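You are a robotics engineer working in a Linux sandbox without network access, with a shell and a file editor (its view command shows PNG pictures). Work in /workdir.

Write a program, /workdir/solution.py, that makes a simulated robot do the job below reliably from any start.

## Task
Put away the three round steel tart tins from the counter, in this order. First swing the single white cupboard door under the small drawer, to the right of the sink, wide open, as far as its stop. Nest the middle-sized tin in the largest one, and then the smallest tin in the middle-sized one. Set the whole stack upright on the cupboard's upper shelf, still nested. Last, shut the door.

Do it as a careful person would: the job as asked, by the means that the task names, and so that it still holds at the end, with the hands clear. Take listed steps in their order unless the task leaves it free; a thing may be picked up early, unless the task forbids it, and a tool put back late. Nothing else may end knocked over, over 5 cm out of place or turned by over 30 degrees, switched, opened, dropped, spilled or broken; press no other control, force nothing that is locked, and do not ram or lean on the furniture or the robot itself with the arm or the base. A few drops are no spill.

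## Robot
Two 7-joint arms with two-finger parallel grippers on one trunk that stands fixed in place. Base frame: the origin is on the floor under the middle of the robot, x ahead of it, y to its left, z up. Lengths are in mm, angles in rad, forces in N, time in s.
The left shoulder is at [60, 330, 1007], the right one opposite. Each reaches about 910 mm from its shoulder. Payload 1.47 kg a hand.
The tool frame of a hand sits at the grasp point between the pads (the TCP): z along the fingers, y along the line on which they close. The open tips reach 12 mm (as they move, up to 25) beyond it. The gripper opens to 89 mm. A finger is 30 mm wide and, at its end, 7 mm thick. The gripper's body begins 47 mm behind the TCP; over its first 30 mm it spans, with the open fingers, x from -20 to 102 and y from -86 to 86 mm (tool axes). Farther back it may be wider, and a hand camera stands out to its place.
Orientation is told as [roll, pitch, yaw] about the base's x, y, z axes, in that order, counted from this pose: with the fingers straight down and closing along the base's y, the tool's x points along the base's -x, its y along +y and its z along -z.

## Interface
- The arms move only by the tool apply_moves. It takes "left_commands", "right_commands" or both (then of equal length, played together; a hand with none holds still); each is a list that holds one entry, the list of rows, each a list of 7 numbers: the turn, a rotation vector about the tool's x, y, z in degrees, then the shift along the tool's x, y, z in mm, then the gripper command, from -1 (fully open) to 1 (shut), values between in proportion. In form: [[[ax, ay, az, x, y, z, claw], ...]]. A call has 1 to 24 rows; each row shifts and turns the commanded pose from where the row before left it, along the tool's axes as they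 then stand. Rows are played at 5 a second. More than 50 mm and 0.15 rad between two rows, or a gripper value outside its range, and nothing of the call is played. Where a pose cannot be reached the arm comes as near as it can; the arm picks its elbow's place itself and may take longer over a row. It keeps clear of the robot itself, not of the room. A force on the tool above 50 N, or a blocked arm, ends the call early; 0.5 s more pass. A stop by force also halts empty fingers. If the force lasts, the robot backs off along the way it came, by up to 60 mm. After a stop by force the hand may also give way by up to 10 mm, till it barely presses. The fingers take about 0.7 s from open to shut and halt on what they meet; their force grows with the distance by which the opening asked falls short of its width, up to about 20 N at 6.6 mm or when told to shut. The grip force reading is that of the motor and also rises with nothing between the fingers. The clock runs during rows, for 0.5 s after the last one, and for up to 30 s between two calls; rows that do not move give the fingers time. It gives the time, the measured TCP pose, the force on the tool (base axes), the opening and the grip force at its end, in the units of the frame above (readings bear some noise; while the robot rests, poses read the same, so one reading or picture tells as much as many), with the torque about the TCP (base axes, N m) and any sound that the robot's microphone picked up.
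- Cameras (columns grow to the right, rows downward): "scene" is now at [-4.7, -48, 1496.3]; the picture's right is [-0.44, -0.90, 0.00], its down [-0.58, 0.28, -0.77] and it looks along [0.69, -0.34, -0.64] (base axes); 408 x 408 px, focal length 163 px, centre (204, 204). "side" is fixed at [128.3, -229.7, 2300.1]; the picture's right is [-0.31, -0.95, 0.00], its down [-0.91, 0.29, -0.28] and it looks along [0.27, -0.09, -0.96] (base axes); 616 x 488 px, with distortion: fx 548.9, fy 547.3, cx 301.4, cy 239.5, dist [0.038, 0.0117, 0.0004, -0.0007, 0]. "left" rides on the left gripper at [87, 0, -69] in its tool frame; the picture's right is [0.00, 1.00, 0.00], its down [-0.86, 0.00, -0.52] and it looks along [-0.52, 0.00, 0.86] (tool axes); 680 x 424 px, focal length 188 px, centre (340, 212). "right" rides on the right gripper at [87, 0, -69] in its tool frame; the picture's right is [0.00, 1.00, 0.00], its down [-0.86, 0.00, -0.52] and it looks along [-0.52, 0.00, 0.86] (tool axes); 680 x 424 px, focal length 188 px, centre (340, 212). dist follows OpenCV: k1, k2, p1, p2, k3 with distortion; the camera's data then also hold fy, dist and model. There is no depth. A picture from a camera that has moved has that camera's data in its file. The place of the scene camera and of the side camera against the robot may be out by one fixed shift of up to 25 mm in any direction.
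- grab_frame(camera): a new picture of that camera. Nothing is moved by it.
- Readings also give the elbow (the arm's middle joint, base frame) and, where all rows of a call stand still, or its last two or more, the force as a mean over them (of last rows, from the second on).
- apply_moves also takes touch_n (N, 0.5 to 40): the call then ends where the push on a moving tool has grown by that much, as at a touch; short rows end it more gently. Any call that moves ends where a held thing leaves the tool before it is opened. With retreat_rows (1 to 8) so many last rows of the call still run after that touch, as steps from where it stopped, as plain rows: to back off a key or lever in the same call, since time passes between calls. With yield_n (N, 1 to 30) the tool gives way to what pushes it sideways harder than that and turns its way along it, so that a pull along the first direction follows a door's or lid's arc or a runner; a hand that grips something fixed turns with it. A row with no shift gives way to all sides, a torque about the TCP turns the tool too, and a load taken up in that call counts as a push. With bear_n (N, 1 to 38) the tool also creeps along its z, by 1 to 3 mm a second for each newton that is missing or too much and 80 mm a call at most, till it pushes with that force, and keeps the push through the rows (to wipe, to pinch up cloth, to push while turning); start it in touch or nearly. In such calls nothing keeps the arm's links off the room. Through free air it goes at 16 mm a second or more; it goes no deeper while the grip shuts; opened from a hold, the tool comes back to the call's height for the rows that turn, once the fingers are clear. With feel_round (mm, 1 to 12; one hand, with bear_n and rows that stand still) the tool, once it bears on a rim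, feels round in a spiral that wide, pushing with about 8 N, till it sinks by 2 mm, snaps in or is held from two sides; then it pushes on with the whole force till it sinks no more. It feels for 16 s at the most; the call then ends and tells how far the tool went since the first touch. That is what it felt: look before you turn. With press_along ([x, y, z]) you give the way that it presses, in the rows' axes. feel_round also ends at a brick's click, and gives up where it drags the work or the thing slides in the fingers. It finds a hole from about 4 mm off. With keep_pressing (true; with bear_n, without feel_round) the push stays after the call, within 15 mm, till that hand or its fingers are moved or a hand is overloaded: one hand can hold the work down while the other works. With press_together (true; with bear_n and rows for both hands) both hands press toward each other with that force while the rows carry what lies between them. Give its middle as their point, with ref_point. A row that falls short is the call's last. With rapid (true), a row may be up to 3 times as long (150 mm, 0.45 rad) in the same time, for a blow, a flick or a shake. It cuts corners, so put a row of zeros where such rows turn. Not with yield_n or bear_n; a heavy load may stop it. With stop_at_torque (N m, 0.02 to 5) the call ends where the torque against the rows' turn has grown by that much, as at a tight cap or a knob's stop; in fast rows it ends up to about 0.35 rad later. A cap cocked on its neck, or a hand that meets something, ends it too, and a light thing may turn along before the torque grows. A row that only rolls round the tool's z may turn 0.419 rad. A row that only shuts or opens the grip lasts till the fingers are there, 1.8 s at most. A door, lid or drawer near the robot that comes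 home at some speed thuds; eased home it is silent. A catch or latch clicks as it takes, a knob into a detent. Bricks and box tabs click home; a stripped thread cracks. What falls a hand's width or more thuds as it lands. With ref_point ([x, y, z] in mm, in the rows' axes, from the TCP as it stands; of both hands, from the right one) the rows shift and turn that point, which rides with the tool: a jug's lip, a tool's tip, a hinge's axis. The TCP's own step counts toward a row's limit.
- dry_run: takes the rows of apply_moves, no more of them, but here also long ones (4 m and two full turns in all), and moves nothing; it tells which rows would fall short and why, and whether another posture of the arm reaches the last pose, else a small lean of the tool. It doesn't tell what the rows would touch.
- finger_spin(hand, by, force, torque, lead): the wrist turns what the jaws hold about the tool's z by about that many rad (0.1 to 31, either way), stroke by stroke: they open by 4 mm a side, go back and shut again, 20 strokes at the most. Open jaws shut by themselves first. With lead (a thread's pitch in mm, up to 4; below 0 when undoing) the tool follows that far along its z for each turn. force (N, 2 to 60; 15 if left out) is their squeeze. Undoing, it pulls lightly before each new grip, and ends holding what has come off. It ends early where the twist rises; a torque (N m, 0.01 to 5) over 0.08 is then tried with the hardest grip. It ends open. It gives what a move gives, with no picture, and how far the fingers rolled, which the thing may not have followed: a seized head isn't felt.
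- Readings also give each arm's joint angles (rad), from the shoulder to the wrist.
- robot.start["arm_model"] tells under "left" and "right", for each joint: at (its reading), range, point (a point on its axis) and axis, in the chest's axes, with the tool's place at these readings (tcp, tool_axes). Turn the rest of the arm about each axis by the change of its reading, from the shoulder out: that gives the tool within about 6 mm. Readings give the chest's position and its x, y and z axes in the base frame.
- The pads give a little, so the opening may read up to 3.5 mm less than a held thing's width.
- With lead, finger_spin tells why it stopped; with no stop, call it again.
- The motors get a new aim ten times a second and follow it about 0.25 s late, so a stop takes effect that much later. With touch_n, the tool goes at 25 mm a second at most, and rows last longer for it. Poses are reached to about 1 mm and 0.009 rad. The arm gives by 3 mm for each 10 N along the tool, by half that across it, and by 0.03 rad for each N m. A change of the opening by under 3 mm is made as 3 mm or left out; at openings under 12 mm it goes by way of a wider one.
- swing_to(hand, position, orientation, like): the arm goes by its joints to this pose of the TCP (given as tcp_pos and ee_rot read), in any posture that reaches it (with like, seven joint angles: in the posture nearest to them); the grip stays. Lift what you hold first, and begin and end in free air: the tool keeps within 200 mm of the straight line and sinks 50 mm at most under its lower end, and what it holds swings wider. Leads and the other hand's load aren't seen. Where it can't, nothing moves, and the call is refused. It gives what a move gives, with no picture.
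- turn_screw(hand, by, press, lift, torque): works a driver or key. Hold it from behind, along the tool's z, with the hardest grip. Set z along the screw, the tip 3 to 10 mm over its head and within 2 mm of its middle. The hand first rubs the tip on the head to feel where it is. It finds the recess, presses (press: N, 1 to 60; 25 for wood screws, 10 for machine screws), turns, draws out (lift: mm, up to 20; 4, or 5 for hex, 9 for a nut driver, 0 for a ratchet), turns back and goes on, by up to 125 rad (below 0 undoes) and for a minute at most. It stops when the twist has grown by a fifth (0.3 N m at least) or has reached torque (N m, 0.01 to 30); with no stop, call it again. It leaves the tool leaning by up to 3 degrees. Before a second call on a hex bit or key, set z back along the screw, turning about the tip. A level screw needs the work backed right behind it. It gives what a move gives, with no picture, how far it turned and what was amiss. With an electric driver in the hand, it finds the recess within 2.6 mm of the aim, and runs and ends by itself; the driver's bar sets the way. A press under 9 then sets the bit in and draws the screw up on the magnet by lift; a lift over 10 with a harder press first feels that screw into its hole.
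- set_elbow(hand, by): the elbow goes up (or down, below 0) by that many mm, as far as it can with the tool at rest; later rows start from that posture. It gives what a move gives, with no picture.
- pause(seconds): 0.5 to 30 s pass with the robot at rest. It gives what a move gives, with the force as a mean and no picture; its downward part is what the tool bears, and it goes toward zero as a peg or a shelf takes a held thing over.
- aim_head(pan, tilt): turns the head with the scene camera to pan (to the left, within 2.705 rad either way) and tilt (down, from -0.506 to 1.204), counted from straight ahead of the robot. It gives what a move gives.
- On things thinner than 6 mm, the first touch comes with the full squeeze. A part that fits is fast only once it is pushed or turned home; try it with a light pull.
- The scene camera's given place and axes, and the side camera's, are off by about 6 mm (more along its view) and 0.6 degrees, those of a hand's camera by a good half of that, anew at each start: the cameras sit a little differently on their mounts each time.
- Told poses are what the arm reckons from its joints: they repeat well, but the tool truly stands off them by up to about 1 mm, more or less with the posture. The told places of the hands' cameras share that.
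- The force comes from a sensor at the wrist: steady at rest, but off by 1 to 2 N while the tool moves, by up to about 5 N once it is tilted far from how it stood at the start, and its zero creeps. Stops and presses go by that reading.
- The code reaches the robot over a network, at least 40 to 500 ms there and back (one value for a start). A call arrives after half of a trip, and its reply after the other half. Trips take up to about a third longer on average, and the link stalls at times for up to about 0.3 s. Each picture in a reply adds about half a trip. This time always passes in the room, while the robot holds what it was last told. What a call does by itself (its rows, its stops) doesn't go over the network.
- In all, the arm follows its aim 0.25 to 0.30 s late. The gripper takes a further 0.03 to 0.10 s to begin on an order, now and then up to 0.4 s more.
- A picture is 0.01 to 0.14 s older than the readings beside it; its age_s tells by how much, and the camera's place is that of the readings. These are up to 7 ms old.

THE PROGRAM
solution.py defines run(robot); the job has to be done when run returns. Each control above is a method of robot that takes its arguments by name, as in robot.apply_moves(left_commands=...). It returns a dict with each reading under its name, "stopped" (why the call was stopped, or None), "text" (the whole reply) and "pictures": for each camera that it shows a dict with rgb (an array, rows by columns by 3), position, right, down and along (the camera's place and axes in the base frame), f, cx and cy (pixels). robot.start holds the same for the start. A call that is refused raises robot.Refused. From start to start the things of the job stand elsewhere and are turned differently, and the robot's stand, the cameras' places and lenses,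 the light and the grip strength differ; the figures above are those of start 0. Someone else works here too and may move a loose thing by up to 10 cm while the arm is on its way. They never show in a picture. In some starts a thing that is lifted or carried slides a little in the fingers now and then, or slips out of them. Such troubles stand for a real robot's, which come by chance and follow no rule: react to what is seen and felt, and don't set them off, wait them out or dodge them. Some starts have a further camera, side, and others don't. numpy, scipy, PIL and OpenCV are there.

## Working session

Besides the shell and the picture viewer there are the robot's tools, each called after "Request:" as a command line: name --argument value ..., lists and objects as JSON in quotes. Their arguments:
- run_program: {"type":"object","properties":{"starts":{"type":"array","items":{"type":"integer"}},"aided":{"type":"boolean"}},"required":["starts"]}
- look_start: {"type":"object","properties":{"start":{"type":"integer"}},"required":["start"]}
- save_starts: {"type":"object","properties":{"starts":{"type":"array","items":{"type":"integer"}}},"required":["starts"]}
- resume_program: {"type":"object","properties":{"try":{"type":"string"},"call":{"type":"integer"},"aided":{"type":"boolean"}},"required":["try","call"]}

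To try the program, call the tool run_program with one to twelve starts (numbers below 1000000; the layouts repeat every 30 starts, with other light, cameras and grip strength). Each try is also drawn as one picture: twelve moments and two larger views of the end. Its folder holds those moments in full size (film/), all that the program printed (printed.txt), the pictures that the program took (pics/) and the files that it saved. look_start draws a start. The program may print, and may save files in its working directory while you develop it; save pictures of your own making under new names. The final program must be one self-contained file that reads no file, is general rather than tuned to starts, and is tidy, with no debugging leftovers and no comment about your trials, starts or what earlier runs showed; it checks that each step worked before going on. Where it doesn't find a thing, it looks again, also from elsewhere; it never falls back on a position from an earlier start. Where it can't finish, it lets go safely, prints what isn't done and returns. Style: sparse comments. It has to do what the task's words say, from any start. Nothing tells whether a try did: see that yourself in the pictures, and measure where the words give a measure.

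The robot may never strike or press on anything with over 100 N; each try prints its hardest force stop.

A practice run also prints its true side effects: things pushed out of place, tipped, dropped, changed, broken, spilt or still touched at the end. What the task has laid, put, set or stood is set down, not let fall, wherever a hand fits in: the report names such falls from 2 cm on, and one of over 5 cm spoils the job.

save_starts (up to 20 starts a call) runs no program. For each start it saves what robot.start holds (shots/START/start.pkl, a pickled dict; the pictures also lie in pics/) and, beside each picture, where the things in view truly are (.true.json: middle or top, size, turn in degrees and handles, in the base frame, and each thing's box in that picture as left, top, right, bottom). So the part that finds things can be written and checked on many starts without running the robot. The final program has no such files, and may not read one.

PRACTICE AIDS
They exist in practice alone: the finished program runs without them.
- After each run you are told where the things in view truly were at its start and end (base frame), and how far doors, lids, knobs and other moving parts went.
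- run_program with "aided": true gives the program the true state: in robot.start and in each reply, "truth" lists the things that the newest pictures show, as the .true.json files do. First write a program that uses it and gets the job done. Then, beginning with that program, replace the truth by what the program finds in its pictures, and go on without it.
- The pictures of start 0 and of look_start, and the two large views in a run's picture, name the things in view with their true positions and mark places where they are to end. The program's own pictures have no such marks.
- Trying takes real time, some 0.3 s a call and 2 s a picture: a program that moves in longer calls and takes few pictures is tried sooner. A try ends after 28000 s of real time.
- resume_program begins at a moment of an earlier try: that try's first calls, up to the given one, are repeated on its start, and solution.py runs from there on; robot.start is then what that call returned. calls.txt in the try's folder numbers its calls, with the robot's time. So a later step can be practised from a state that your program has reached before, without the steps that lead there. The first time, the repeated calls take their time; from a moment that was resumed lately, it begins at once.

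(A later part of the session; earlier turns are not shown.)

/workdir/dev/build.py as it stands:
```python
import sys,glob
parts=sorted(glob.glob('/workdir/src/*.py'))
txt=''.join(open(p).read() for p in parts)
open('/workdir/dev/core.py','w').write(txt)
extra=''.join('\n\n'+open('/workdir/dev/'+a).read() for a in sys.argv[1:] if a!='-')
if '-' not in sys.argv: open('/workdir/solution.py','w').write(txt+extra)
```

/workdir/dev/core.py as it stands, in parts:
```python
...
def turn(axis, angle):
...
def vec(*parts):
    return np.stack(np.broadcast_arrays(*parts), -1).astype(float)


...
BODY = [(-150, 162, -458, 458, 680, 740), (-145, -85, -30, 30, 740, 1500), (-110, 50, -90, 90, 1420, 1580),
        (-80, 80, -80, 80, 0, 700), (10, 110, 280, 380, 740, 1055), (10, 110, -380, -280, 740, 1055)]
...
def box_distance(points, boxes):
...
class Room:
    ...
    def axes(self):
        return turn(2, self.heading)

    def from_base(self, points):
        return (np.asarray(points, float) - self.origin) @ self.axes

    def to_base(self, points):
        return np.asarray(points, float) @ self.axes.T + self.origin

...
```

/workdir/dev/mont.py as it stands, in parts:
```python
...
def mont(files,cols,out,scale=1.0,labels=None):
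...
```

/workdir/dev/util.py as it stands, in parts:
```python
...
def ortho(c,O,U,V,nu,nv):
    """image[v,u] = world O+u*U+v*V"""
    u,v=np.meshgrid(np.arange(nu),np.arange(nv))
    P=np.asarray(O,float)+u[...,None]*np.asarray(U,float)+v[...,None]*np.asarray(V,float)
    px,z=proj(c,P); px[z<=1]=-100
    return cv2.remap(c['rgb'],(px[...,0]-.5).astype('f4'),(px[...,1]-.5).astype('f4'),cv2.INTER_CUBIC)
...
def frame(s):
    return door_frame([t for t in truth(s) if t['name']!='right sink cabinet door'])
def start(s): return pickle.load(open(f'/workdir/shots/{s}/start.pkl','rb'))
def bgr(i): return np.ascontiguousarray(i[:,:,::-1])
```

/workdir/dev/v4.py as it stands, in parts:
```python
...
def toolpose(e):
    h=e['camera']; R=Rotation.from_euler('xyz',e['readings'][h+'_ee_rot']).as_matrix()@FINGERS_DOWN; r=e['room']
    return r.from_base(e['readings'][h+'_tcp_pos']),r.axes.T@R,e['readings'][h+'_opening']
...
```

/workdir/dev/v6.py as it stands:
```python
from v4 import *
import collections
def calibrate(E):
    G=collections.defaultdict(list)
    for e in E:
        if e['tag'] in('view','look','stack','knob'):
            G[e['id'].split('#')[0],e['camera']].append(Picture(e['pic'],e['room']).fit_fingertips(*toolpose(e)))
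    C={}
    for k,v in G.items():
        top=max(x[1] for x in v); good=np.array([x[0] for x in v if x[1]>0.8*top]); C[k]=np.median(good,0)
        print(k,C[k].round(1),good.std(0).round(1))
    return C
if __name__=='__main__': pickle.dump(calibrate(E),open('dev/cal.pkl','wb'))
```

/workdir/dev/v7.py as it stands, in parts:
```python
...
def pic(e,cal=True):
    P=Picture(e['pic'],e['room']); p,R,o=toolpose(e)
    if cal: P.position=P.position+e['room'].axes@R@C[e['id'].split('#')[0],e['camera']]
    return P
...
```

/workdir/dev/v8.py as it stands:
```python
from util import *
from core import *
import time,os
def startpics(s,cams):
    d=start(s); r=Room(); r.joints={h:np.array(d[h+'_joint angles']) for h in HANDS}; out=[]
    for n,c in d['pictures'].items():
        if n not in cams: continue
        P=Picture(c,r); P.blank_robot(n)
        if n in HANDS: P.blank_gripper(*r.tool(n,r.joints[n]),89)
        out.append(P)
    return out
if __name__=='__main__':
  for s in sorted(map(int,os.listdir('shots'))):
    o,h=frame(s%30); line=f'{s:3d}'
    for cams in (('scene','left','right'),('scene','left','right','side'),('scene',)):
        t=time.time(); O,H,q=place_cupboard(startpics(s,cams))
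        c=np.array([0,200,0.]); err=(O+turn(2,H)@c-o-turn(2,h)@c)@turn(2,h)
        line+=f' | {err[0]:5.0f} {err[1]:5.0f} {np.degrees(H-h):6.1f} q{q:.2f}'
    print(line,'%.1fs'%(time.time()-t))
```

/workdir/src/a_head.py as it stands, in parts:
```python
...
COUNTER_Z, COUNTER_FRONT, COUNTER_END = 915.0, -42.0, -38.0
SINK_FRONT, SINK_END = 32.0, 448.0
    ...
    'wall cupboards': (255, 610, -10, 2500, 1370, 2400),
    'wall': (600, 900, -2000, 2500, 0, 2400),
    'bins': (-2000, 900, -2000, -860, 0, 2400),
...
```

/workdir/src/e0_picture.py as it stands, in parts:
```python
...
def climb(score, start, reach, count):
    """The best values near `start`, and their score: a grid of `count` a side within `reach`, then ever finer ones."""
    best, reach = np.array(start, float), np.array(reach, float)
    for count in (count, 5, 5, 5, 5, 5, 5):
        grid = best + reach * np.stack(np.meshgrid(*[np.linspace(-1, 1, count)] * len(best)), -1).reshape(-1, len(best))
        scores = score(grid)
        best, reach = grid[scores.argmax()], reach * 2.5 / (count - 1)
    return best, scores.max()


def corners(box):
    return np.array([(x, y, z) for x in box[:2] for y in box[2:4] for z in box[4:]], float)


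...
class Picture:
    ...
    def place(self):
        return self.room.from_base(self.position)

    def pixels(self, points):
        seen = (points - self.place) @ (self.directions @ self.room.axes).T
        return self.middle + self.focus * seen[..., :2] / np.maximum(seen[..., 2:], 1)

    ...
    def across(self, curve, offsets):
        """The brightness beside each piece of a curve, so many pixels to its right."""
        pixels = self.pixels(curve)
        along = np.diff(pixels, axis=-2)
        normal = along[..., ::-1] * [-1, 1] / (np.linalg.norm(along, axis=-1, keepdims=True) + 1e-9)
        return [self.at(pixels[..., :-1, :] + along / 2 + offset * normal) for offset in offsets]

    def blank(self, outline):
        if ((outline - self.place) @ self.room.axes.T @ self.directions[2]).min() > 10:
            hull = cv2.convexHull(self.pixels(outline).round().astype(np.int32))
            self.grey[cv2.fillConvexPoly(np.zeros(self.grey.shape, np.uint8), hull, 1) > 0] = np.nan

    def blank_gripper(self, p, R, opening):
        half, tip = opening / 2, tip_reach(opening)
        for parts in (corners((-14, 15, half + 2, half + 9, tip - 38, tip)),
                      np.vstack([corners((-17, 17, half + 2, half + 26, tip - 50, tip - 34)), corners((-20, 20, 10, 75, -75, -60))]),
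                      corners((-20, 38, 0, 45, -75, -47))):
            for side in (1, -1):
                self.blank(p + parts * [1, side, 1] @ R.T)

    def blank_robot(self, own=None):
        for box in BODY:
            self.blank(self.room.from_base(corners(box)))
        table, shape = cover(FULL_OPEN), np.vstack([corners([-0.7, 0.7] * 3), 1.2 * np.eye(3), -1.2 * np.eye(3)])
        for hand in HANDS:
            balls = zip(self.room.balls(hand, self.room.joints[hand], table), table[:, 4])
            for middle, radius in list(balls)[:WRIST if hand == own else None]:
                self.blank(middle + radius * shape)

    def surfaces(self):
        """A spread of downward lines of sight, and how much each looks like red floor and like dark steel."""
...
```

View /workdir/view/m.png

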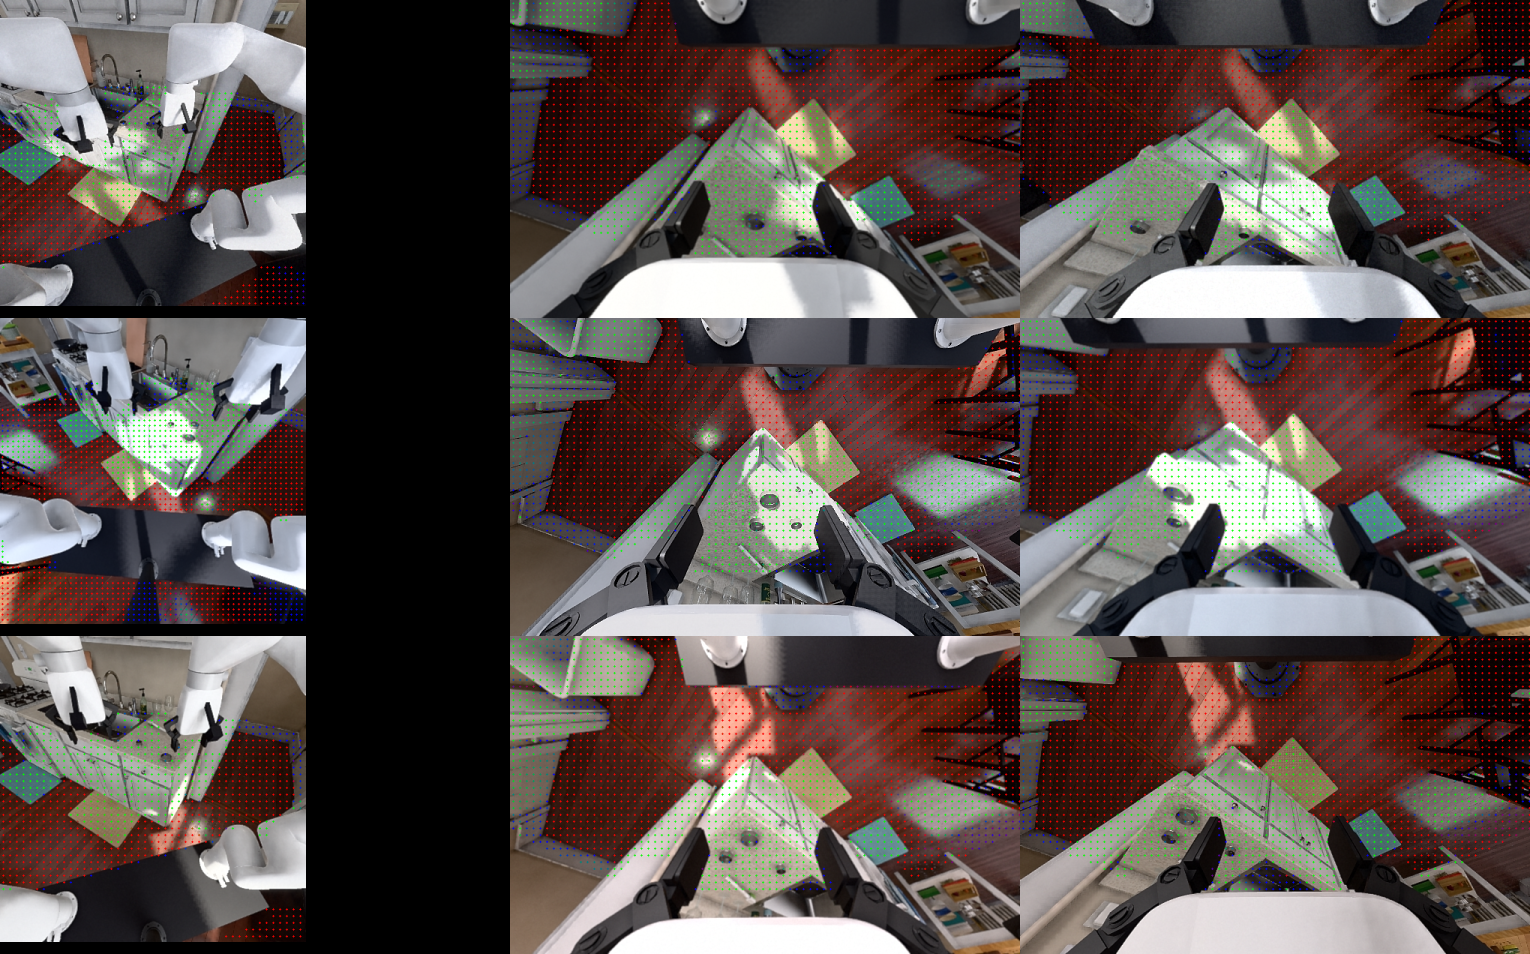

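```bash
cd /workdir && export OMP_NUM_THREADS=1 && cat > dev/v10.py <<'E'
from v8 import *
ims=[]
for s,cam in ((77,'left'),(48,'right'),(0,'right'),(7,'right')):
    o,h=frame(s%30); c=start(s)['pictures'][cam]; c={**c,**{k:np.array(c[k]) for k in ('position','right','down','along')}}
    A=turn(2,h); res=5
    im=bgr(ortho(c,o+A@[900,1500,0],A@[0,-res,0],A@[-res,0,0],480,340))
    for x in range(-600,900,200): cv2.line(im,(0,(900-x)//res),(480,(900-x)//res),(255,255,0) if x==0 else (120,120,0),1)
    for y in range(-800,1500,200): cv2.line(im,((1500-y)//res,0),((1500-y)//res,340),(255,255,0) if y==0 else (120,120,0),1)
    ims.append(im)
mont(ims,2,'view/m.png',1.2)
E
./py dev/v10.py
```

```text
(no output)
```

View /workdir/view/m.png

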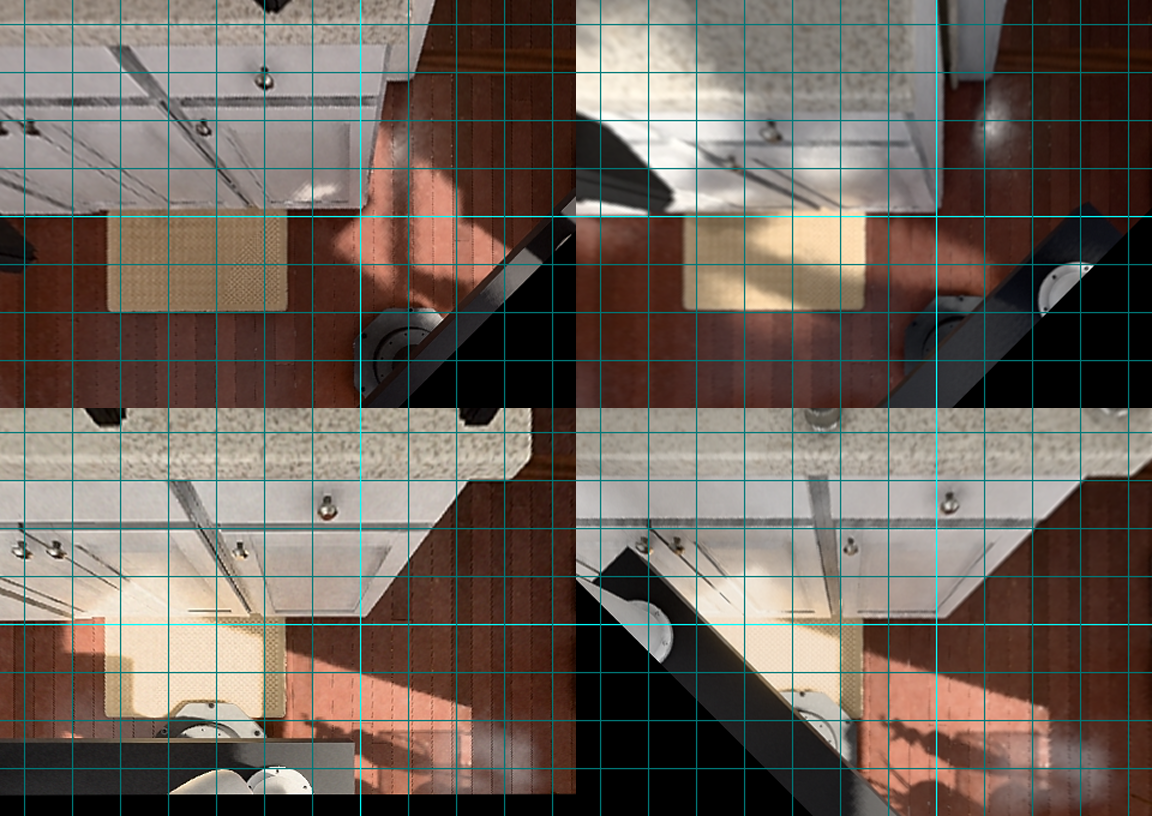

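```bash
cd /workdir && export OMP_NUM_THREADS=1 && python3 - <<'E'
p='/workdir/src/e0_picture.py'; s=open(p).read()
s=s.replace('''def corners(box):
    return np.array([(x, y, z) for x in box[:2] for y in box[2:4] for z in box[4:]], float)
''','''def lattice(box, count=2):
    return np.stack(np.meshgrid(*[np.linspace(a, b, count) for a, b in np.reshape(box, (-1, 2))]), -1).reshape(-1, len(box) // 2)
''')
s=s.replace("grid = best + reach * np.stack(np.meshgrid(*[np.linspace(-1, 1, count)] * len(best)), -1).reshape(-1, len(best))","grid = best + reach * lattice([-1, 1] * len(best), count)")
s=s.replace("self.room.from_base(corners(box))","self.room.from_base(lattice(box, 8))").replace("corners(","lattice(")
s=s.replace('''    def blank(self, outline):
        if ((outline - self.place) @ self.room.axes.T @ self.directions[2]).min() > 10:
            hull = cv2.convexHull(self.pixels(outline).round().astype(np.int32))
''','''    def blank(self, solid):
        solid = solid[(self.room.to_base(solid) - self.position) @ self.directions[2] > 10]
        if len(solid) > 2:
            hull = cv2.convexHull(self.pixels(solid).round().astype(np.int32))
''')
open(p,'w').write(s)
p='/workdir/src/a_head.py'; s=open(p).read()
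s=s.replace("'wall': (600, 900,","'wall': (570, 900,")
open(p,'w').write(s)
open('/workdir/src/e1_eyes.py','w').write('''# Patches of the floor that look light from above: behind the cupboards, behind the door frame, the mat.
LIGHT_PATCHES = [(25, 2500, -25, 2500), (570, 2500, -230, -25), (-395, 25, 305, 1055)]
COUNTER_TOP, BASIN = (COUNTER_FRONT, 900, COUNTER_END, 2500), (SINK_FRONT, 480, SINK_END, 1100)


def place_cupboard(pictures):
    """The origin and heading of the cupboard's frame that best explain the pictures' colours, and how well they do."""
    tops, floors, light, sink = [], [], [], []
    for picture in pictures:
        rays, red, dark = picture.surfaces()
        for points, z in ((tops, COUNTER_Z), (floors, 0)):
            points.append(picture.position + rays * (z - picture.position[2]) / rays[:, 2:])
        light.append((1 - 3 * red - 1.3 * dark) * (np.linalg.norm(floors[-1], axis=1) < 2200))
        sink.append(2.5 * dark + red - 1)
    tops, floors, light, sink = (np.concatenate(part).astype(np.float32) for part in (tops, floors, light, sink))

    def scores(heading, xs, ys):
        def inside(points, box):
            shifted = [along + shifts[:, None] for along, shifts in zip((points @ turn(2, heading)).T, (xs, ys))]
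            return [((v > a) & (v < b)).astype(np.float32) for v, (a, b) in zip(shifted, np.reshape(box, (2, 2)))]
        (x, y), (basin_x, basin_y) = inside(tops, COUNTER_TOP), inside(tops, BASIN)
        total = x * light @ y.T + basin_x * sink @ basin_y.T
        for patch_x, patch_y in (inside(floors, patch) for patch in LIGHT_PATCHES):
            total += patch_x * light @ patch_y.T - x * patch_x * light @ (y * patch_y).T
        return total

    headings, xs, ys = np.radians(np.arange(-180, 180, 4.0)), np.arange(-1000, -250, 25.0), np.arange(-800, 1200, 25.0)
    for fineness in (2, 1, 0):
        table = np.array([scores(heading, xs, ys) for heading in headings])
        k, i, j = np.unravel_index(table.argmax(), table.shape)
        steps = np.arange(-8, 9) * fineness
        headings, xs, ys = headings[k] + steps * 0.005, xs[i] + steps * 4.0, ys[j] + steps * 4.0
    return -turn(2, headings[0]) @ [xs[0], ys[0], 0], headings[0], table.max() / np.maximum(light + np.maximum(sink, 0), 0).sum()


''')
E
./py dev/build.py - ; ./py dev/v8.py
```

```text
  0 |     1    -5    0.3 q0.55 |     4    -5    0.6 q0.56 | -1769  -549 -186.9 qnan 0.0s
  1 |   -11     6    0.3 q0.58 |   -14     6    0.3 q0.59 |  -492   -23  -68.3 q0.28 0.1s
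  2 |    16     0    1.1 q0.50 |    16     0    1.1 q0.52 | -1819 -1349 -186.9 qnan 0.0s
  3 |   -15     2   -0.9 q0.55 |   -15     2   -0.9 q0.55 | -1869 -1049 -186.9 qnan 0.0s
  4 |    -4     9    0.6 q0.59 |    -4     9    0.6 q0.60 | -1769  -549 -186.9 qnan 0.0s
  5 |    -6    -3   -0.3 q0.55 |    -6    -3   -0.3 q0.56 | -1819  -599 -186.9 qnan 0.1s
  6 |    -8     4   -0.3 q0.50 |    -8     5   -0.3 q0.52 | -1819  -899 -186.9 qnan 0.1s
  7 |   -13    10   -1.6 q0.70 |   -13    10   -1.6 q0.69 | -2039   543 -231.9 qnan 0.0s
  8 |    14     6   -1.0 q0.70 |    14     6   -1.0 q0.70 | -2089   594 -231.9 qnan 0.0s
  9 |    16     6    0.6 q0.58 |    16     6    0.6 q0.60 | -1819  -599 -186.9 qnan 0.0s
 10 |     6   -10   -0.0 q0.51 |     6     2   -0.0 q0.53 | -1819  -999 -186.9 qnan 0.0s
 11 |    20     5   -1.0 q0.75 |    20     9   -1.0 q0.76 | -2139   443 -231.9 qnan 0.0s
 12 |     0     5   -2.1 q0.64 |     0     9   -2.1 q0.65 | -2039   543 -231.9 qnan 0.0s
 13 |    16     0    0.0 q0.56 |    13     5   -0.3 q0.58 | -1819 -1099 -186.9 qnan 0.0s
 14 |    -4    -1   -0.6 q0.60 |    -4    -1   -0.6 q0.61 | -1769  -549 -186.9 qnan 0.0s
 15 |   -16     5   -2.7 q0.76 |   -16     5   -2.7 q0.76 | -2039   543 -231.9 qnan 0.0s
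 16 |     6     3   -0.3 q0.54 |     5     1   -0.3 q0.56 | -1819  -999 -186.9 qnan 0.0s
 17 |     4     4   -0.1 q0.42 |     4     6   -0.7 q0.49 |  -785 -1931 -141.9 qnan 0.0s
 18 |     2     5   -2.1 q0.51 |     1     7   -1.9 q0.53 |  -736 -1831 -141.9 qnan 0.0s
 19 |     0     4    1.4 q0.57 |     0     4    1.4 q0.59 | -1869  -949 -186.9 qnan 0.0s
 20 |    -3     7    0.3 q0.56 |    -3     7    0.3 q0.57 | -1769  -549 -186.9 qnan 0.0s
 21 |   -13     7   -3.6 q0.70 |    -2     4   -2.7 q0.71 | -2138   444 -231.9 qnan 0.0s
 22 |    12     2    1.1 q0.50 |    11     0    1.1 q0.52 | -1819  -799 -186.9 qnan 0.0s
 23 |   -12    -3   -1.3 q0.74 |   -12    -3   -1.3 q0.74 | -2039   543 -231.9 qnan 0.0s
 24 |    -4    -2   -1.3 q0.45 |    -2     1   -1.0 q0.48 |  -685 -1930 -141.9 qnan 0.0s
 25 |    12    -1   -0.9 q0.53 |    12    -1   -0.9 q0.55 | -1819  -899 -186.9 qnan 0.0s
 26 |    35    22    2.0 q0.47 |    35    20    1.4 q0.50 | -1819 -1349 -186.9 qnan 0.0s
 27 |     9     4   -2.6 q0.68 |     9     4   -2.6 q0.69 |   407 -1661  -96.9 qnan 0.0s
 28 |     8    -2    0.3 q0.50 |     8    -2    0.3 q0.52 | -1869 -1049 -186.9 qnan 0.0s
 29 |     1     2    0.6 q0.55 |    -4    -6    0.3 q0.57 | -1819  -899 -186.9 qnan 0.0s
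 32 |    11     3    0.3 q0.48 |    11     3    0.3 q0.51 | -1819 -1349 -186.9 qnan 0.0s
 47 |     4     0    0.1 q0.39 |    13    -6    0.7 q0.45 |  -785 -1931 -141.9 qnan 0.0s
 48 |    -2    -2   -1.0 q0.51 |    -2    -2   -1.0 q0.54 |  -736 -1831 -141.9 qnan 0.0s
 54 |     8    -2    0.7 q0.45 |     6    -1    0.2 q0.47 |  -685 -1930 -141.9 qnan 0.0s
 57 |    11     3   -1.4 q0.70 |    11     3   -1.4 q0.72 |   407 -1661  -96.9 qnan 0.0s
 62 |     6     7    0.3 q0.46 |     6     7    0.3 q0.48 | -1819 -1349 -186.9 qnan 0.0s
 77 |     2     5   -1.3 q0.40 |     2     5   -1.3 q0.46 |  -785 -1931 -141.9 qnan 0.0s
 92 |     5     8    0.0 q0.51 |    19     1    0.9 q0.54 | -1819 -1349 -186.9 qnan 0.0s/workdir/dev/core.py:800: RuntimeWarning: invalid value encountered in scalar divide
  return -turn(2, headings[0]) @ [xs[0], ys[0], 0], headings[0], table.max() / np.maximum(light + np.maximum(sink, 0), 0).sum()
```

```bash
cd /workdir && export OMP_NUM_THREADS=1 && python3 - <<'E'
p='/workdir/src/e0_picture.py'; s=open(p).read()
s=s.replace('''        for box in BODY:
            self.blank(self.room.from_base(lattice(box, 8)))
''','''        for box, distance in zip(BODY, box_distance(self.position, BODY)):
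            if distance > 0:
                self.blank(self.room.from_base(lattice(box, 8)))
''')
open(p,'w').write(s)
p='/workdir/src/e1_eyes.py'; s=open(p).read()
s=s.replace("table.max() / np.maximum(light + np.maximum(sink, 0), 0).sum()","table.max() / (1 + (light > 0).sum())")
s=s.replace("COUNTER_TOP, BASIN =","""# Edges of the counter's top, each with the counter on its left.
EDGES = [((COUNTER_FRONT, 640), (COUNTER_FRONT, -20)), ((-25, COUNTER_END), (480, COUNTER_END)),
         ((440, SINK_END), (SINK_FRONT + 8, SINK_END)), ((SINK_FRONT, SINK_END + 8), (SINK_FRONT, 700))]
COUNTER_TOP, BASIN =""")
s+='''def fit_edges(picture):
    """The shift and turn that lay the counter's edges on the picture's, and how clearly each edge shows."""
    pivot = np.array([150.0, 200, 0])
    lines = np.array([np.linspace(vec(*a, COUNTER_Z), vec(*b, COUNTER_Z), 41) for a, b in EDGES]) - pivot

    def steps(u, width):
        placed = pivot + vec(u[:, 0], u[:, 1], 0)[:, None, None] + lines @ turn(2, -u[:, 2, None])
        beyond, on = picture.across(placed, (width, -width))
        return np.nan_to_num(np.tanh(3 * (on - beyond)))

    best = np.zeros(3)
    for width, reach, count in ((3.5, [48, 48, 0.07], 21), (1.2, [5, 5, 0.012], 7)):
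        best, _ = climb(lambda u: steps(u, width).mean(-1) @ [1, 1, 1, 0.4], best, reach, count)
    return pivot + vec(*best[:2], 0) - turn(2, best[2]) @ pivot, best[2], steps(best[None], 2)[0].mean(-1)


'''
open(p,'w').write(s)
E
./py dev/build.py - ; ./py dev/v8.py | cut -c1-32 | paste - - -; cat > dev/v11.py <<'E'
from v7 import *
rng=np.random.default_rng(0)
def full(e,cal=True):
    P=pic(e,cal); P.blank_gripper(*toolpose(e)); return P
if __name__=='__main__':
  for e in E:
    if e['tag']!='view': continue
    r=e['room']; o,h=r.origin.copy(),r.heading; P=full(e); c=np.array([150,200,0.]); line=''
    for k in range(3):
        r.heading=h+rng.uniform(-.05,.05); r.origin=o+turn(2,h)@c-r.axes@c+[*rng.uniform(-30,30,2),0]
        t=time.time(); sh,dh,q=fit_edges(P); O,H=r.to_base(sh),r.heading+dh
        err=(O+turn(2,H)@c-o-turn(2,h)@c)@turn(2,h); line+=f' | {err[0]:5.1f} {err[1]:5.1f} {np.degrees(H-h):5.2f}'
    r.origin,r.heading=o,h
    print(f"{e['id']:10s}",line,q.round(2),P.place.round(),'%.1f'%(time.time()-t))
E
./py dev/v6.py >/dev/null; ./py dev/v11.py
```

```text
  0 |     4    -2    0.6 q0.79 |	  1 |   -10     6    0.3 q0.81 |	  2 |    16     0    1.1 q0.61 |
  3 |    16     3    0.3 q0.79 |	  4 |     0     9    0.6 q0.80 |	  5 |    -6    -3   -0.3 q0.90 |
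  6 |    -9     2   -0.6 q0.74 |	  7 |   -13     5   -2.1 q1.12 |	  8 |    -2     3   -2.1 q1.22 |
  9 |    16     6    0.6 q0.80 |	 10 |    16    -6    0.6 q0.77 |	 11 |     5     4   -1.9 q1.14 |
 12 |   -12     5   -1.3 q1.07 |	 13 |    13     5   -0.3 q0.77 |	 14 |    -4    -1   -0.6 q0.84 |
 15 |   -16     5   -2.7 q1.43 |	 16 |     8     4    0.0 q0.69 |	 17 |    14     5   -0.1 q0.63 |
 18 |    12     9    0.1 q0.75 |	 19 |     0     4    1.4 q0.75 |	 20 |    -2     7    0.3 q0.80 |
 21 |    -2    -4   -2.7 q1.11 |	 22 |    11     0    1.1 q0.76 |	 23 |   -12    -3   -1.3 q1.43 |
 24 |    -2     1   -0.7 q0.71 |	 25 |    26     8    1.4 q0.75 |	 26 |    35    20    1.4 q0.62 |
 27 |     8     6   -2.0 q0.84 |	 28 |     8    -6    0.3 q0.76 |	 29 |     1     6    0.6 q0.75 |
 32 |    25     1    1.1 q0.70 |	 47 |    13     2    0.7 q0.64 |	 48 |    16    -3    1.0 q0.73 |
 54 |     6    15   -0.1 q0.61 |	 57 |     6     6   -0.3 q0.90 |	 62 |    10     7    0.3 q0.62 |
 77 |     1     8   -1.0 q0.60 |	 92 |    19     1    0.9 q0.65 |	
017s17#0    |   7.7   1.5  0.43 |   7.7   1.5  0.44 |   7.7   1.5  0.43 [0.53 0.51 0.85 0.87] [ -17.  224. 1218.] 0.5
017s17#1    |   8.3   1.3  0.53 |   6.4   3.5  0.12 |   6.3   3.5  0.12 [0.55 0.76 0.63 0.79] [ -17.  224. 1214.] 0.4
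017s19#0    |  10.3   3.8 -0.22 |  10.2   3.7 -0.23 |  10.3   3.8 -0.21 [0.51 0.63 0.47 0.  ] [  74.  248. 1220.] 0.4
017s19#1    |   7.7  -1.0  1.02 |   7.8  -0.9  1.01 |   7.8  -1.0  1.00 [0.62 0.47 0.74 0.  ] [  78.  246. 1222.] 0.5
017s2#0     |   9.2   3.1  0.90 |   9.2   3.0  0.90 |   9.3   3.0  0.89 [0.62 0.5  0.52 0.68] [  45.  154. 1222.] 0.6
017s2#1     |   9.9   6.3  0.07 |   9.8   6.3  0.06 |   9.8   6.3  0.06 [ 0.73  0.66  0.05 -0.01] [  46.  154. 1212.] 0.6
017s27#0    |   8.4   5.1 -0.26 |   8.4   5.0 -0.25 |   8.4   5.0 -0.27 [0.6  0.77 0.15 0.07] [  78.  209. 1227.] 0.4
017s27#1    |   9.6   7.5 -0.04 |   9.7   7.4 -0.04 |   9.6   7.4 -0.04 [ 0.56  0.76 -0.01  0.08] [  74.  211. 1223.] 0.5
018s1#0     |   7.8  -1.1  0.28 |   5.2  -2.7  1.02 |   5.1  -2.6  1.03 [0.21 0.34 0.73 0.02] [  73.  246. 1230.] 0.5
018s1#1     |   0.4   5.1 -1.52 |   7.8  10.5  0.18 |   7.7  10.5  0.20 [0.2  0.62 0.04 0.  ] [  72.  245. 1210.] 0.6
018s13#0    |  10.4   7.5 -0.15 |  10.4   7.5 -0.15 |  10.3   7.5 -0.14 [ 0.73  0.75 -0.01 -0.08] [  76.  152. 1206.] 0.5
018s13#1    |  10.5   7.4 -0.11 |  10.6   7.4 -0.11 |  10.6   7.4 -0.11 [ 0.7   0.71 -0.06 -0.08] [  76.  153. 1219.] 0.6
018s13#9    |  -2.6   8.8 -1.77 |   8.0   1.4 -0.39 |   6.5  10.6  1.00 [0.45 0.65 0.03 0.  ] [  79.  247. 1222.] 0.6
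018s18#0    |   5.4  -2.8  0.35 |   4.1   0.0 -0.22 |   5.4  -2.9  0.35 [0.4  0.6  0.94 0.99] [ -14.  245. 1224.] 0.4
018s18#1    |   5.6   1.2 -0.74 |   5.6   1.2 -0.74 |   5.6   1.3 -0.71 [ 0.5   0.74  0.71 -0.05] [  -8.  244. 1207.] 0.4
018s24#0    |   5.9  -4.8 -0.12 |   5.8  -4.9 -0.12 |   5.9  -4.9 -0.11 [0.51 0.39 0.98 0.84] [ -16.  243. 1226.] 0.4
018s24#1    |   5.8  -1.7 -0.32 |   5.8  -1.7 -0.32 |   5.8  -1.7 -0.33 [0.53 0.73 0.93 0.79] [  -9.  238. 1226.] 0.4
018s24#12   |   9.7   6.1 -0.17 |   9.7   6.0 -0.17 |   9.7   6.1 -0.16 [ 0.94  0.62  0.13 -0.1 ] [  79.  148. 1202.] 0.3
018s24#17   |   9.4  -1.0 -0.52 |   9.3  -0.3 -0.51 |   9.5  -1.0 -0.52 [ 0.87  0.01  0.75 -0.01] [  78.  167. 1208.] 0.4
018s27#0    |   8.8   5.4 -0.37 |   8.8   5.3 -0.36 |   8.8   5.4 -0.36 [0.57 0.77 0.06 0.01] [  78.  210. 1227.] 0.3
018s27#1    |   7.5   6.4 -0.44 |   7.5   6.3 -0.44 |   7.6   6.3 -0.46 [0.65 0.75 0.09 0.01] [  78.  211. 1223.] 0.5
018s3#0     |   9.1   6.2  0.06 |   9.2   6.2  0.08 |   8.5   3.4 -0.10 [0.91 0.52 0.2  0.07] [  69.  151. 1223.] 0.3
018s3#1     |   9.4   6.8  0.01 |   9.3   6.8  0.01 |   9.4   6.8  0.01 [ 0.89  0.57 -0.02  0.08] [  69.  151. 1221.] 0.4
018s7#0     |   6.6   0.5  0.79 |   6.6   0.5  0.80 |   6.6   0.5  0.80 [0.48 0.08 0.84 0.7 ] [   1.  155. 1224.] 0.4
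018s7#1     |   6.2  -0.4  0.75 |   6.2  -0.4  0.76 |   6.2  -0.4  0.76 [ 0.51 -0.01  0.81  0.68] [  11.  160. 1210.] 0.4
018s7#25    |  14.4  -2.9  0.34 |  14.5  -2.9  0.35 |  14.4  -2.9  0.33 [0.34 0.02 0.81 0.07] [  73.  174. 1195.] 0.3
018s7#26    |  28.5  -2.3  0.10 |  28.5  -2.3  0.09 |  28.6  -2.3  0.10 [0.  0.  0.6 0.8] [ 206.  267. 1090.] 0.5
018s7#33    |  17.3  -3.6  1.60 |  13.5  -2.9  0.34 |  17.3  -3.7  1.61 [0.24 0.1  0.86 0.5 ] [  35.  152. 1195.] 0.5
018s7#34    |  12.2  -4.5  1.21 |  12.2  -4.6  1.21 |  12.2  -4.6  1.20 [0.23 0.18 0.87 0.61] [  -4.   94. 1179.] 0.4
018s7#35    |   9.4   7.2 -0.08 |   9.3   7.1 -0.09 |   9.9  -1.3  0.18 [0.44 0.01 0.74 0.03] [  42.  337. 1177.] 0.4
018s7#36    |  30.2   1.5 -0.82 |  26.1   1.5 -0.73 |  26.2   1.4 -0.72 [0.   0.76 0.55 0.2 ] [  62.  256. 1252.] 0.4
018s8#0     |   6.4   3.5 -0.43 |   6.4   3.5 -0.44 |   6.5   3.4 -0.43 [ 0.82  0.67  0.53 -0.12] [ -11.  164. 1216.] 0.4
018s8#1     |   6.3   4.2 -0.49 |   6.3   4.2 -0.49 |   6.3   4.2 -0.49 [ 0.79  0.68  0.38 -0.11] [  -8.  166. 1210.] 0.4
018s8#9     |   8.1  13.3  0.40 |   8.1  13.3  0.40 |   8.2  13.2  0.40 [0.73 0.6  0.03 0.  ] [  77.  244. 1206.] 0.4
018s8#30    |   9.0   0.5  0.54 |   9.0   0.4  0.55 |   9.0   0.4  0.54 [0.31 0.   0.86 0.07] [  75.  191. 1196.] 0.4
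018s8#31    |  24.1  -1.2  0.33 |  24.2  -1.1  0.34 |  24.1  -1.2  0.31 [0.   0.   0.68 0.32] [ 194.  292. 1094.] 0.3
018s8#36    |   8.3   0.5  0.51 |   8.3   0.4  0.52 |   8.3   0.4  0.52 [0.58 0.06 0.87 0.06] [  80.  192. 1209.] 0.4
018s8#37    |  23.7  -1.5  0.23 |  23.7  -1.4  0.24 |  23.7  -1.5  0.23 [0.   0.   0.68 0.32] [ 194.  289. 1086.] 0.3
018s8#44    |  25.8   0.4  0.07 |  -0.5   0.7  0.22 |  -0.5   0.7  0.23 [0.01 0.06 0.85 0.77] [  80.  193. 1208.] 0.4
018s8#45    |  -0.9  -1.6  0.31 |  50.1  -1.5  0.35 |  -0.8  -1.6  0.33 [0.   0.   0.62 0.18] [ 195.  291. 1093.] 0.3
018s8#52    |   9.6  -0.2  0.56 |   9.5  -0.2  0.61 |   9.6  -0.3  0.59 [0.49 0.09 0.86 0.08] [  80.  193. 1202.] 0.4
018s8#53    |  24.1  -1.7  0.30 |  24.1  -1.8  0.28 |  22.2  31.2  0.01 [0.   0.   0.74 0.29] [ 188.  287. 1094.] 0.4
018s8#60    |   8.3  11.1  0.48 |   8.2  11.1  0.49 |   8.3  11.2  0.47 [ 0.6   0.67 -0.05  0.07] [  81.  196. 1198.] 0.4
018s8#61    |  -5.3  -1.7  0.18 |  -1.9  -1.6  0.10 |  -1.9  -1.6  0.11 [0.   0.   0.47 0.23] [ 190.  290. 1082.] 0.4
019s0#0     |  -6.2  -0.4  0.48 |   9.0  -0.7 -0.01 |  -6.2  -0.4  0.48 [0.16 0.34 0.74 0.  ] [  65.  250. 1226.] 0.4
019s0#1     |   9.3  -0.5  0.05 |   9.2  -0.4  0.06 |   9.3  -0.5  0.04 [0.4  0.34 0.76 0.  ] [  65.  250. 1226.] 0.4
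019s1#0     |   8.4  -2.9  0.79 |  -1.5   6.2 -1.39 |   8.3  -2.9  0.78 [0.21 0.31 0.73 0.  ] [  73.  245. 1229.] 0.4
019s1#1     | -44.7   8.9  0.40 |   9.9  -1.3 -0.35 |  -0.5   5.7 -1.72 [0.12 0.41 0.37 0.  ] [  74.  245. 1210.] 0.3
019s11#0    |   6.0  -3.2 -0.39 |   6.1  -3.1 -0.39 |   6.0  -3.2 -0.40 [ 0.7   0.28  0.9  -0.14] [ -15.  152. 1213.] 0.4
019s11#1    |   6.1  -3.7 -0.39 |   6.1  -3.7 -0.39 |   6.1  -3.7 -0.39 [ 0.73  0.28  0.9  -0.17] [ -15.  152. 1215.] 0.4
019s11#19   |   7.5   3.8 -1.07 |   7.4   3.7 -1.05 |   7.5   3.8 -1.08 [0.35 0.77 0.33 0.  ] [  81.  247. 1201.] 0.3
019s11#20   |   9.8  -3.4 -0.08 |   9.5  -3.3 -0.17 |   9.8  -3.4 -0.08 [ 0.31 -0.04  0.59  0.  ] [ 118.  311. 1094.] 0.4
019s22#0    |   9.3  -2.7 -0.10 |   9.2  -2.7 -0.11 |   9.2  -2.8 -0.11 [ 0.84  0.08  0.65 -0.01] [  42.  149. 1225.] 0.3
019s22#1    |   9.6  -3.1 -0.13 |   9.6  -3.0 -0.13 |   9.6  -3.1 -0.13 [0.77 0.05 0.6  0.01] [  47.  154. 1218.] 0.4
019s27#0    |   8.5   5.2 -0.39 |   8.6   5.2 -0.39 |   8.5   5.2 -0.40 [0.58 0.77 0.13 0.09] [  77.  210. 1227.] 0.3
019s27#1    |   8.7  -2.0 -0.21 |   8.6  -2.0 -0.23 |   8.6  -2.1 -0.22 [ 0.47 -0.07  0.69  0.08] [  75.  211. 1217.] 0.4
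019s7#0     |   5.9   0.9  0.63 |   5.9   0.9  0.64 |   6.0   0.9  0.63 [0.5  0.05 0.82 0.78] [   1.  154. 1225.] 0.4
019s7#1     |   6.0   2.1  0.57 |   6.8   8.8  0.70 |   6.7   8.9  0.70 [ 0.54  0.58 -0.11  0.77] [   7.  157. 1214.] 0.4
```

```bash
cd /workdir && ls -la . src dev && wc -l src/*.py
```

```text
.:
total 96
drwxr-xr-x  9 agent agent  4096 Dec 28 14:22 .
drwxr-xr-x 22 root  root   4096 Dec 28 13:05 ..
drwxr-xr-x  2 agent agent  4096 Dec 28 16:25 dev
drwxr-xr-x  2 agent agent  4096 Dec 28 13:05 pics
-rwxr-xr-x  1 agent agent    88 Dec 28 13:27 py
drwxr-xr-x 34 agent agent  4096 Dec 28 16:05 runs
drwxr-xr-x 40 agent agent  4096 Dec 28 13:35 shots
-rw-r--r--  1 agent agent 53189 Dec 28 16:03 solution.py
drwxr-xr-x  2 agent agent  4096 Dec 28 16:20 src
drwxr-xr-x  3 agent agent  4096 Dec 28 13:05 start0
drwxr-xr-x  2 agent agent  4096 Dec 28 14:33 view

dev:
total 34808
drwxr-xr-x 2 agent agent     4096 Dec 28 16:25 .
drwxr-xr-x 9 agent agent     4096 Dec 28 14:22 ..
-rw-r--r-- 1 agent agent     2331 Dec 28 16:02 aided.py
-rw-r--r-- 1 agent agent     2871 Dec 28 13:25 base.py
-rw-r--r-- 1 agent agent      307 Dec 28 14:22 build.py
-rw-r--r-- 1 agent agent     2143 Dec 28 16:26 cal.pkl
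-rw-r--r-- 1 agent agent     3203 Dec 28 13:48 carve.py
-rw-r--r-- 1 agent agent    59576 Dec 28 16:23 core.py
-rw-r--r-- 1 agent agent     1579 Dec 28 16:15 data.py
-rw-r--r-- 1 agent agent     1412 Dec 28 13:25 e1.py
-rw-r--r-- 1 agent agent     2148 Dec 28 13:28 e2.py
-rw-r--r-- 1 agent agent     1322 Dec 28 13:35 e3.py
-rw-r--r-- 1 agent agent     1549 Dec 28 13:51 e4.py
-rw-r--r-- 1 agent agent     1301 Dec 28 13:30 grid.py
-rw-r--r-- 1 agent agent      644 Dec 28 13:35 kin0.py
-rw-r--r-- 1 agent agent     2314 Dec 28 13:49 model0.py
-rw-r--r-- 1 agent agent      765 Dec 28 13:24 mont.py
-rw-r--r-- 1 agent agent     2068 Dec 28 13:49 reach.py
-rw-r--r-- 1 agent agent      471 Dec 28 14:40 showlog.py
-rw-r--r-- 1 agent agent      293 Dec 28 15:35 t1.py
-rw-r--r-- 1 agent agent     1366 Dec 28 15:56 t2.py
-rw-r--r-- 1 agent agent      842 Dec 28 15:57 t3.py
-rw-r--r-- 1 agent agent      655 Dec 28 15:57 t4.py
-rw-r--r-- 1 agent agent      528 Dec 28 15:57 t5.py
-rw-r--r-- 1 agent agent      390 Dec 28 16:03 t6.py
-rw-r--r-- 1 agent agent      582 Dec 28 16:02 t_plan.py
-rw-r--r-- 1 agent agent      733 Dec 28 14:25 t_stow.py
-rw-r--r-- 1 agent agent      360 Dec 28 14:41 tinlog.py
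-rw-r--r-- 1 agent agent     1571 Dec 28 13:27 util.py
-rw-r--r-- 1 agent agent      846 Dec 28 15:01 v1.py
-rw-r--r-- 1 agent agent      603 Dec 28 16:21 v10.py
-rw-r--r-- 1 agent agent      719 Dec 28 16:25 v11.py
-rw-r--r-- 1 agent agent      543 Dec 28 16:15 v2.py
-rw-r--r-- 1 agent agent     1030 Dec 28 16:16 v3.py
-rw-r--r-- 1 agent agent      918 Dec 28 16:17 v4.py
-rw-r--r-- 1 agent agent      514 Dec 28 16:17 v5.py
-rw-r--r-- 1 agent agent      557 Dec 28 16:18 v6.py
-rw-r--r-- 1 agent agent     1938 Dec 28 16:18 v7.py
-rw-r--r-- 1 agent agent      842 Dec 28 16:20 v8.py
-rw-r--r-- 1 agent agent      467 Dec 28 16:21 v9.py
-rw-r--r-- 1 agent agent 35401505 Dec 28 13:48 vox.pkl
-rw-r--r-- 1 agent agent     1171 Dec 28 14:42 x1.py
-rw-r--r-- 1 agent agent     1890 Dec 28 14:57 x2.py
-rw-r--r-- 1 agent agent     1483 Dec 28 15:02 x3.py
-rw-r--r-- 1 agent agent     2697 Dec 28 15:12 x4.py

src:
total 80
drwxr-xr-x 2 agent agent  4096 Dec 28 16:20 .
drwxr-xr-x 9 agent agent  4096 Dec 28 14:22 ..
-rw-r--r-- 1 agent agent  2823 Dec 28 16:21 a_head.py
-rw-r--r-- 1 agent agent 17515 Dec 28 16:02 b_plan.py
-rw-r--r-- 1 agent agent  6889 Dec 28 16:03 c_moves.py
-rw-r--r-- 1 agent agent  4709 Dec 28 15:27 d_arms.py
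-rw-r--r-- 1 agent agent  5479 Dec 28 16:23 e0_picture.py
-rw-r--r-- 1 agent agent  3241 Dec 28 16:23 e1_eyes.py
-rw-r--r-- 1 agent agent 18920 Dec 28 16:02 f_job.py
   93 src/a_head.py
  323 src/b_plan.py
  141 src/c_moves.py
  102 src/d_arms.py
  109 src/e0_picture.py
   54 src/e1_eyes.py
  391 src/f_job.py
 1213 total
```

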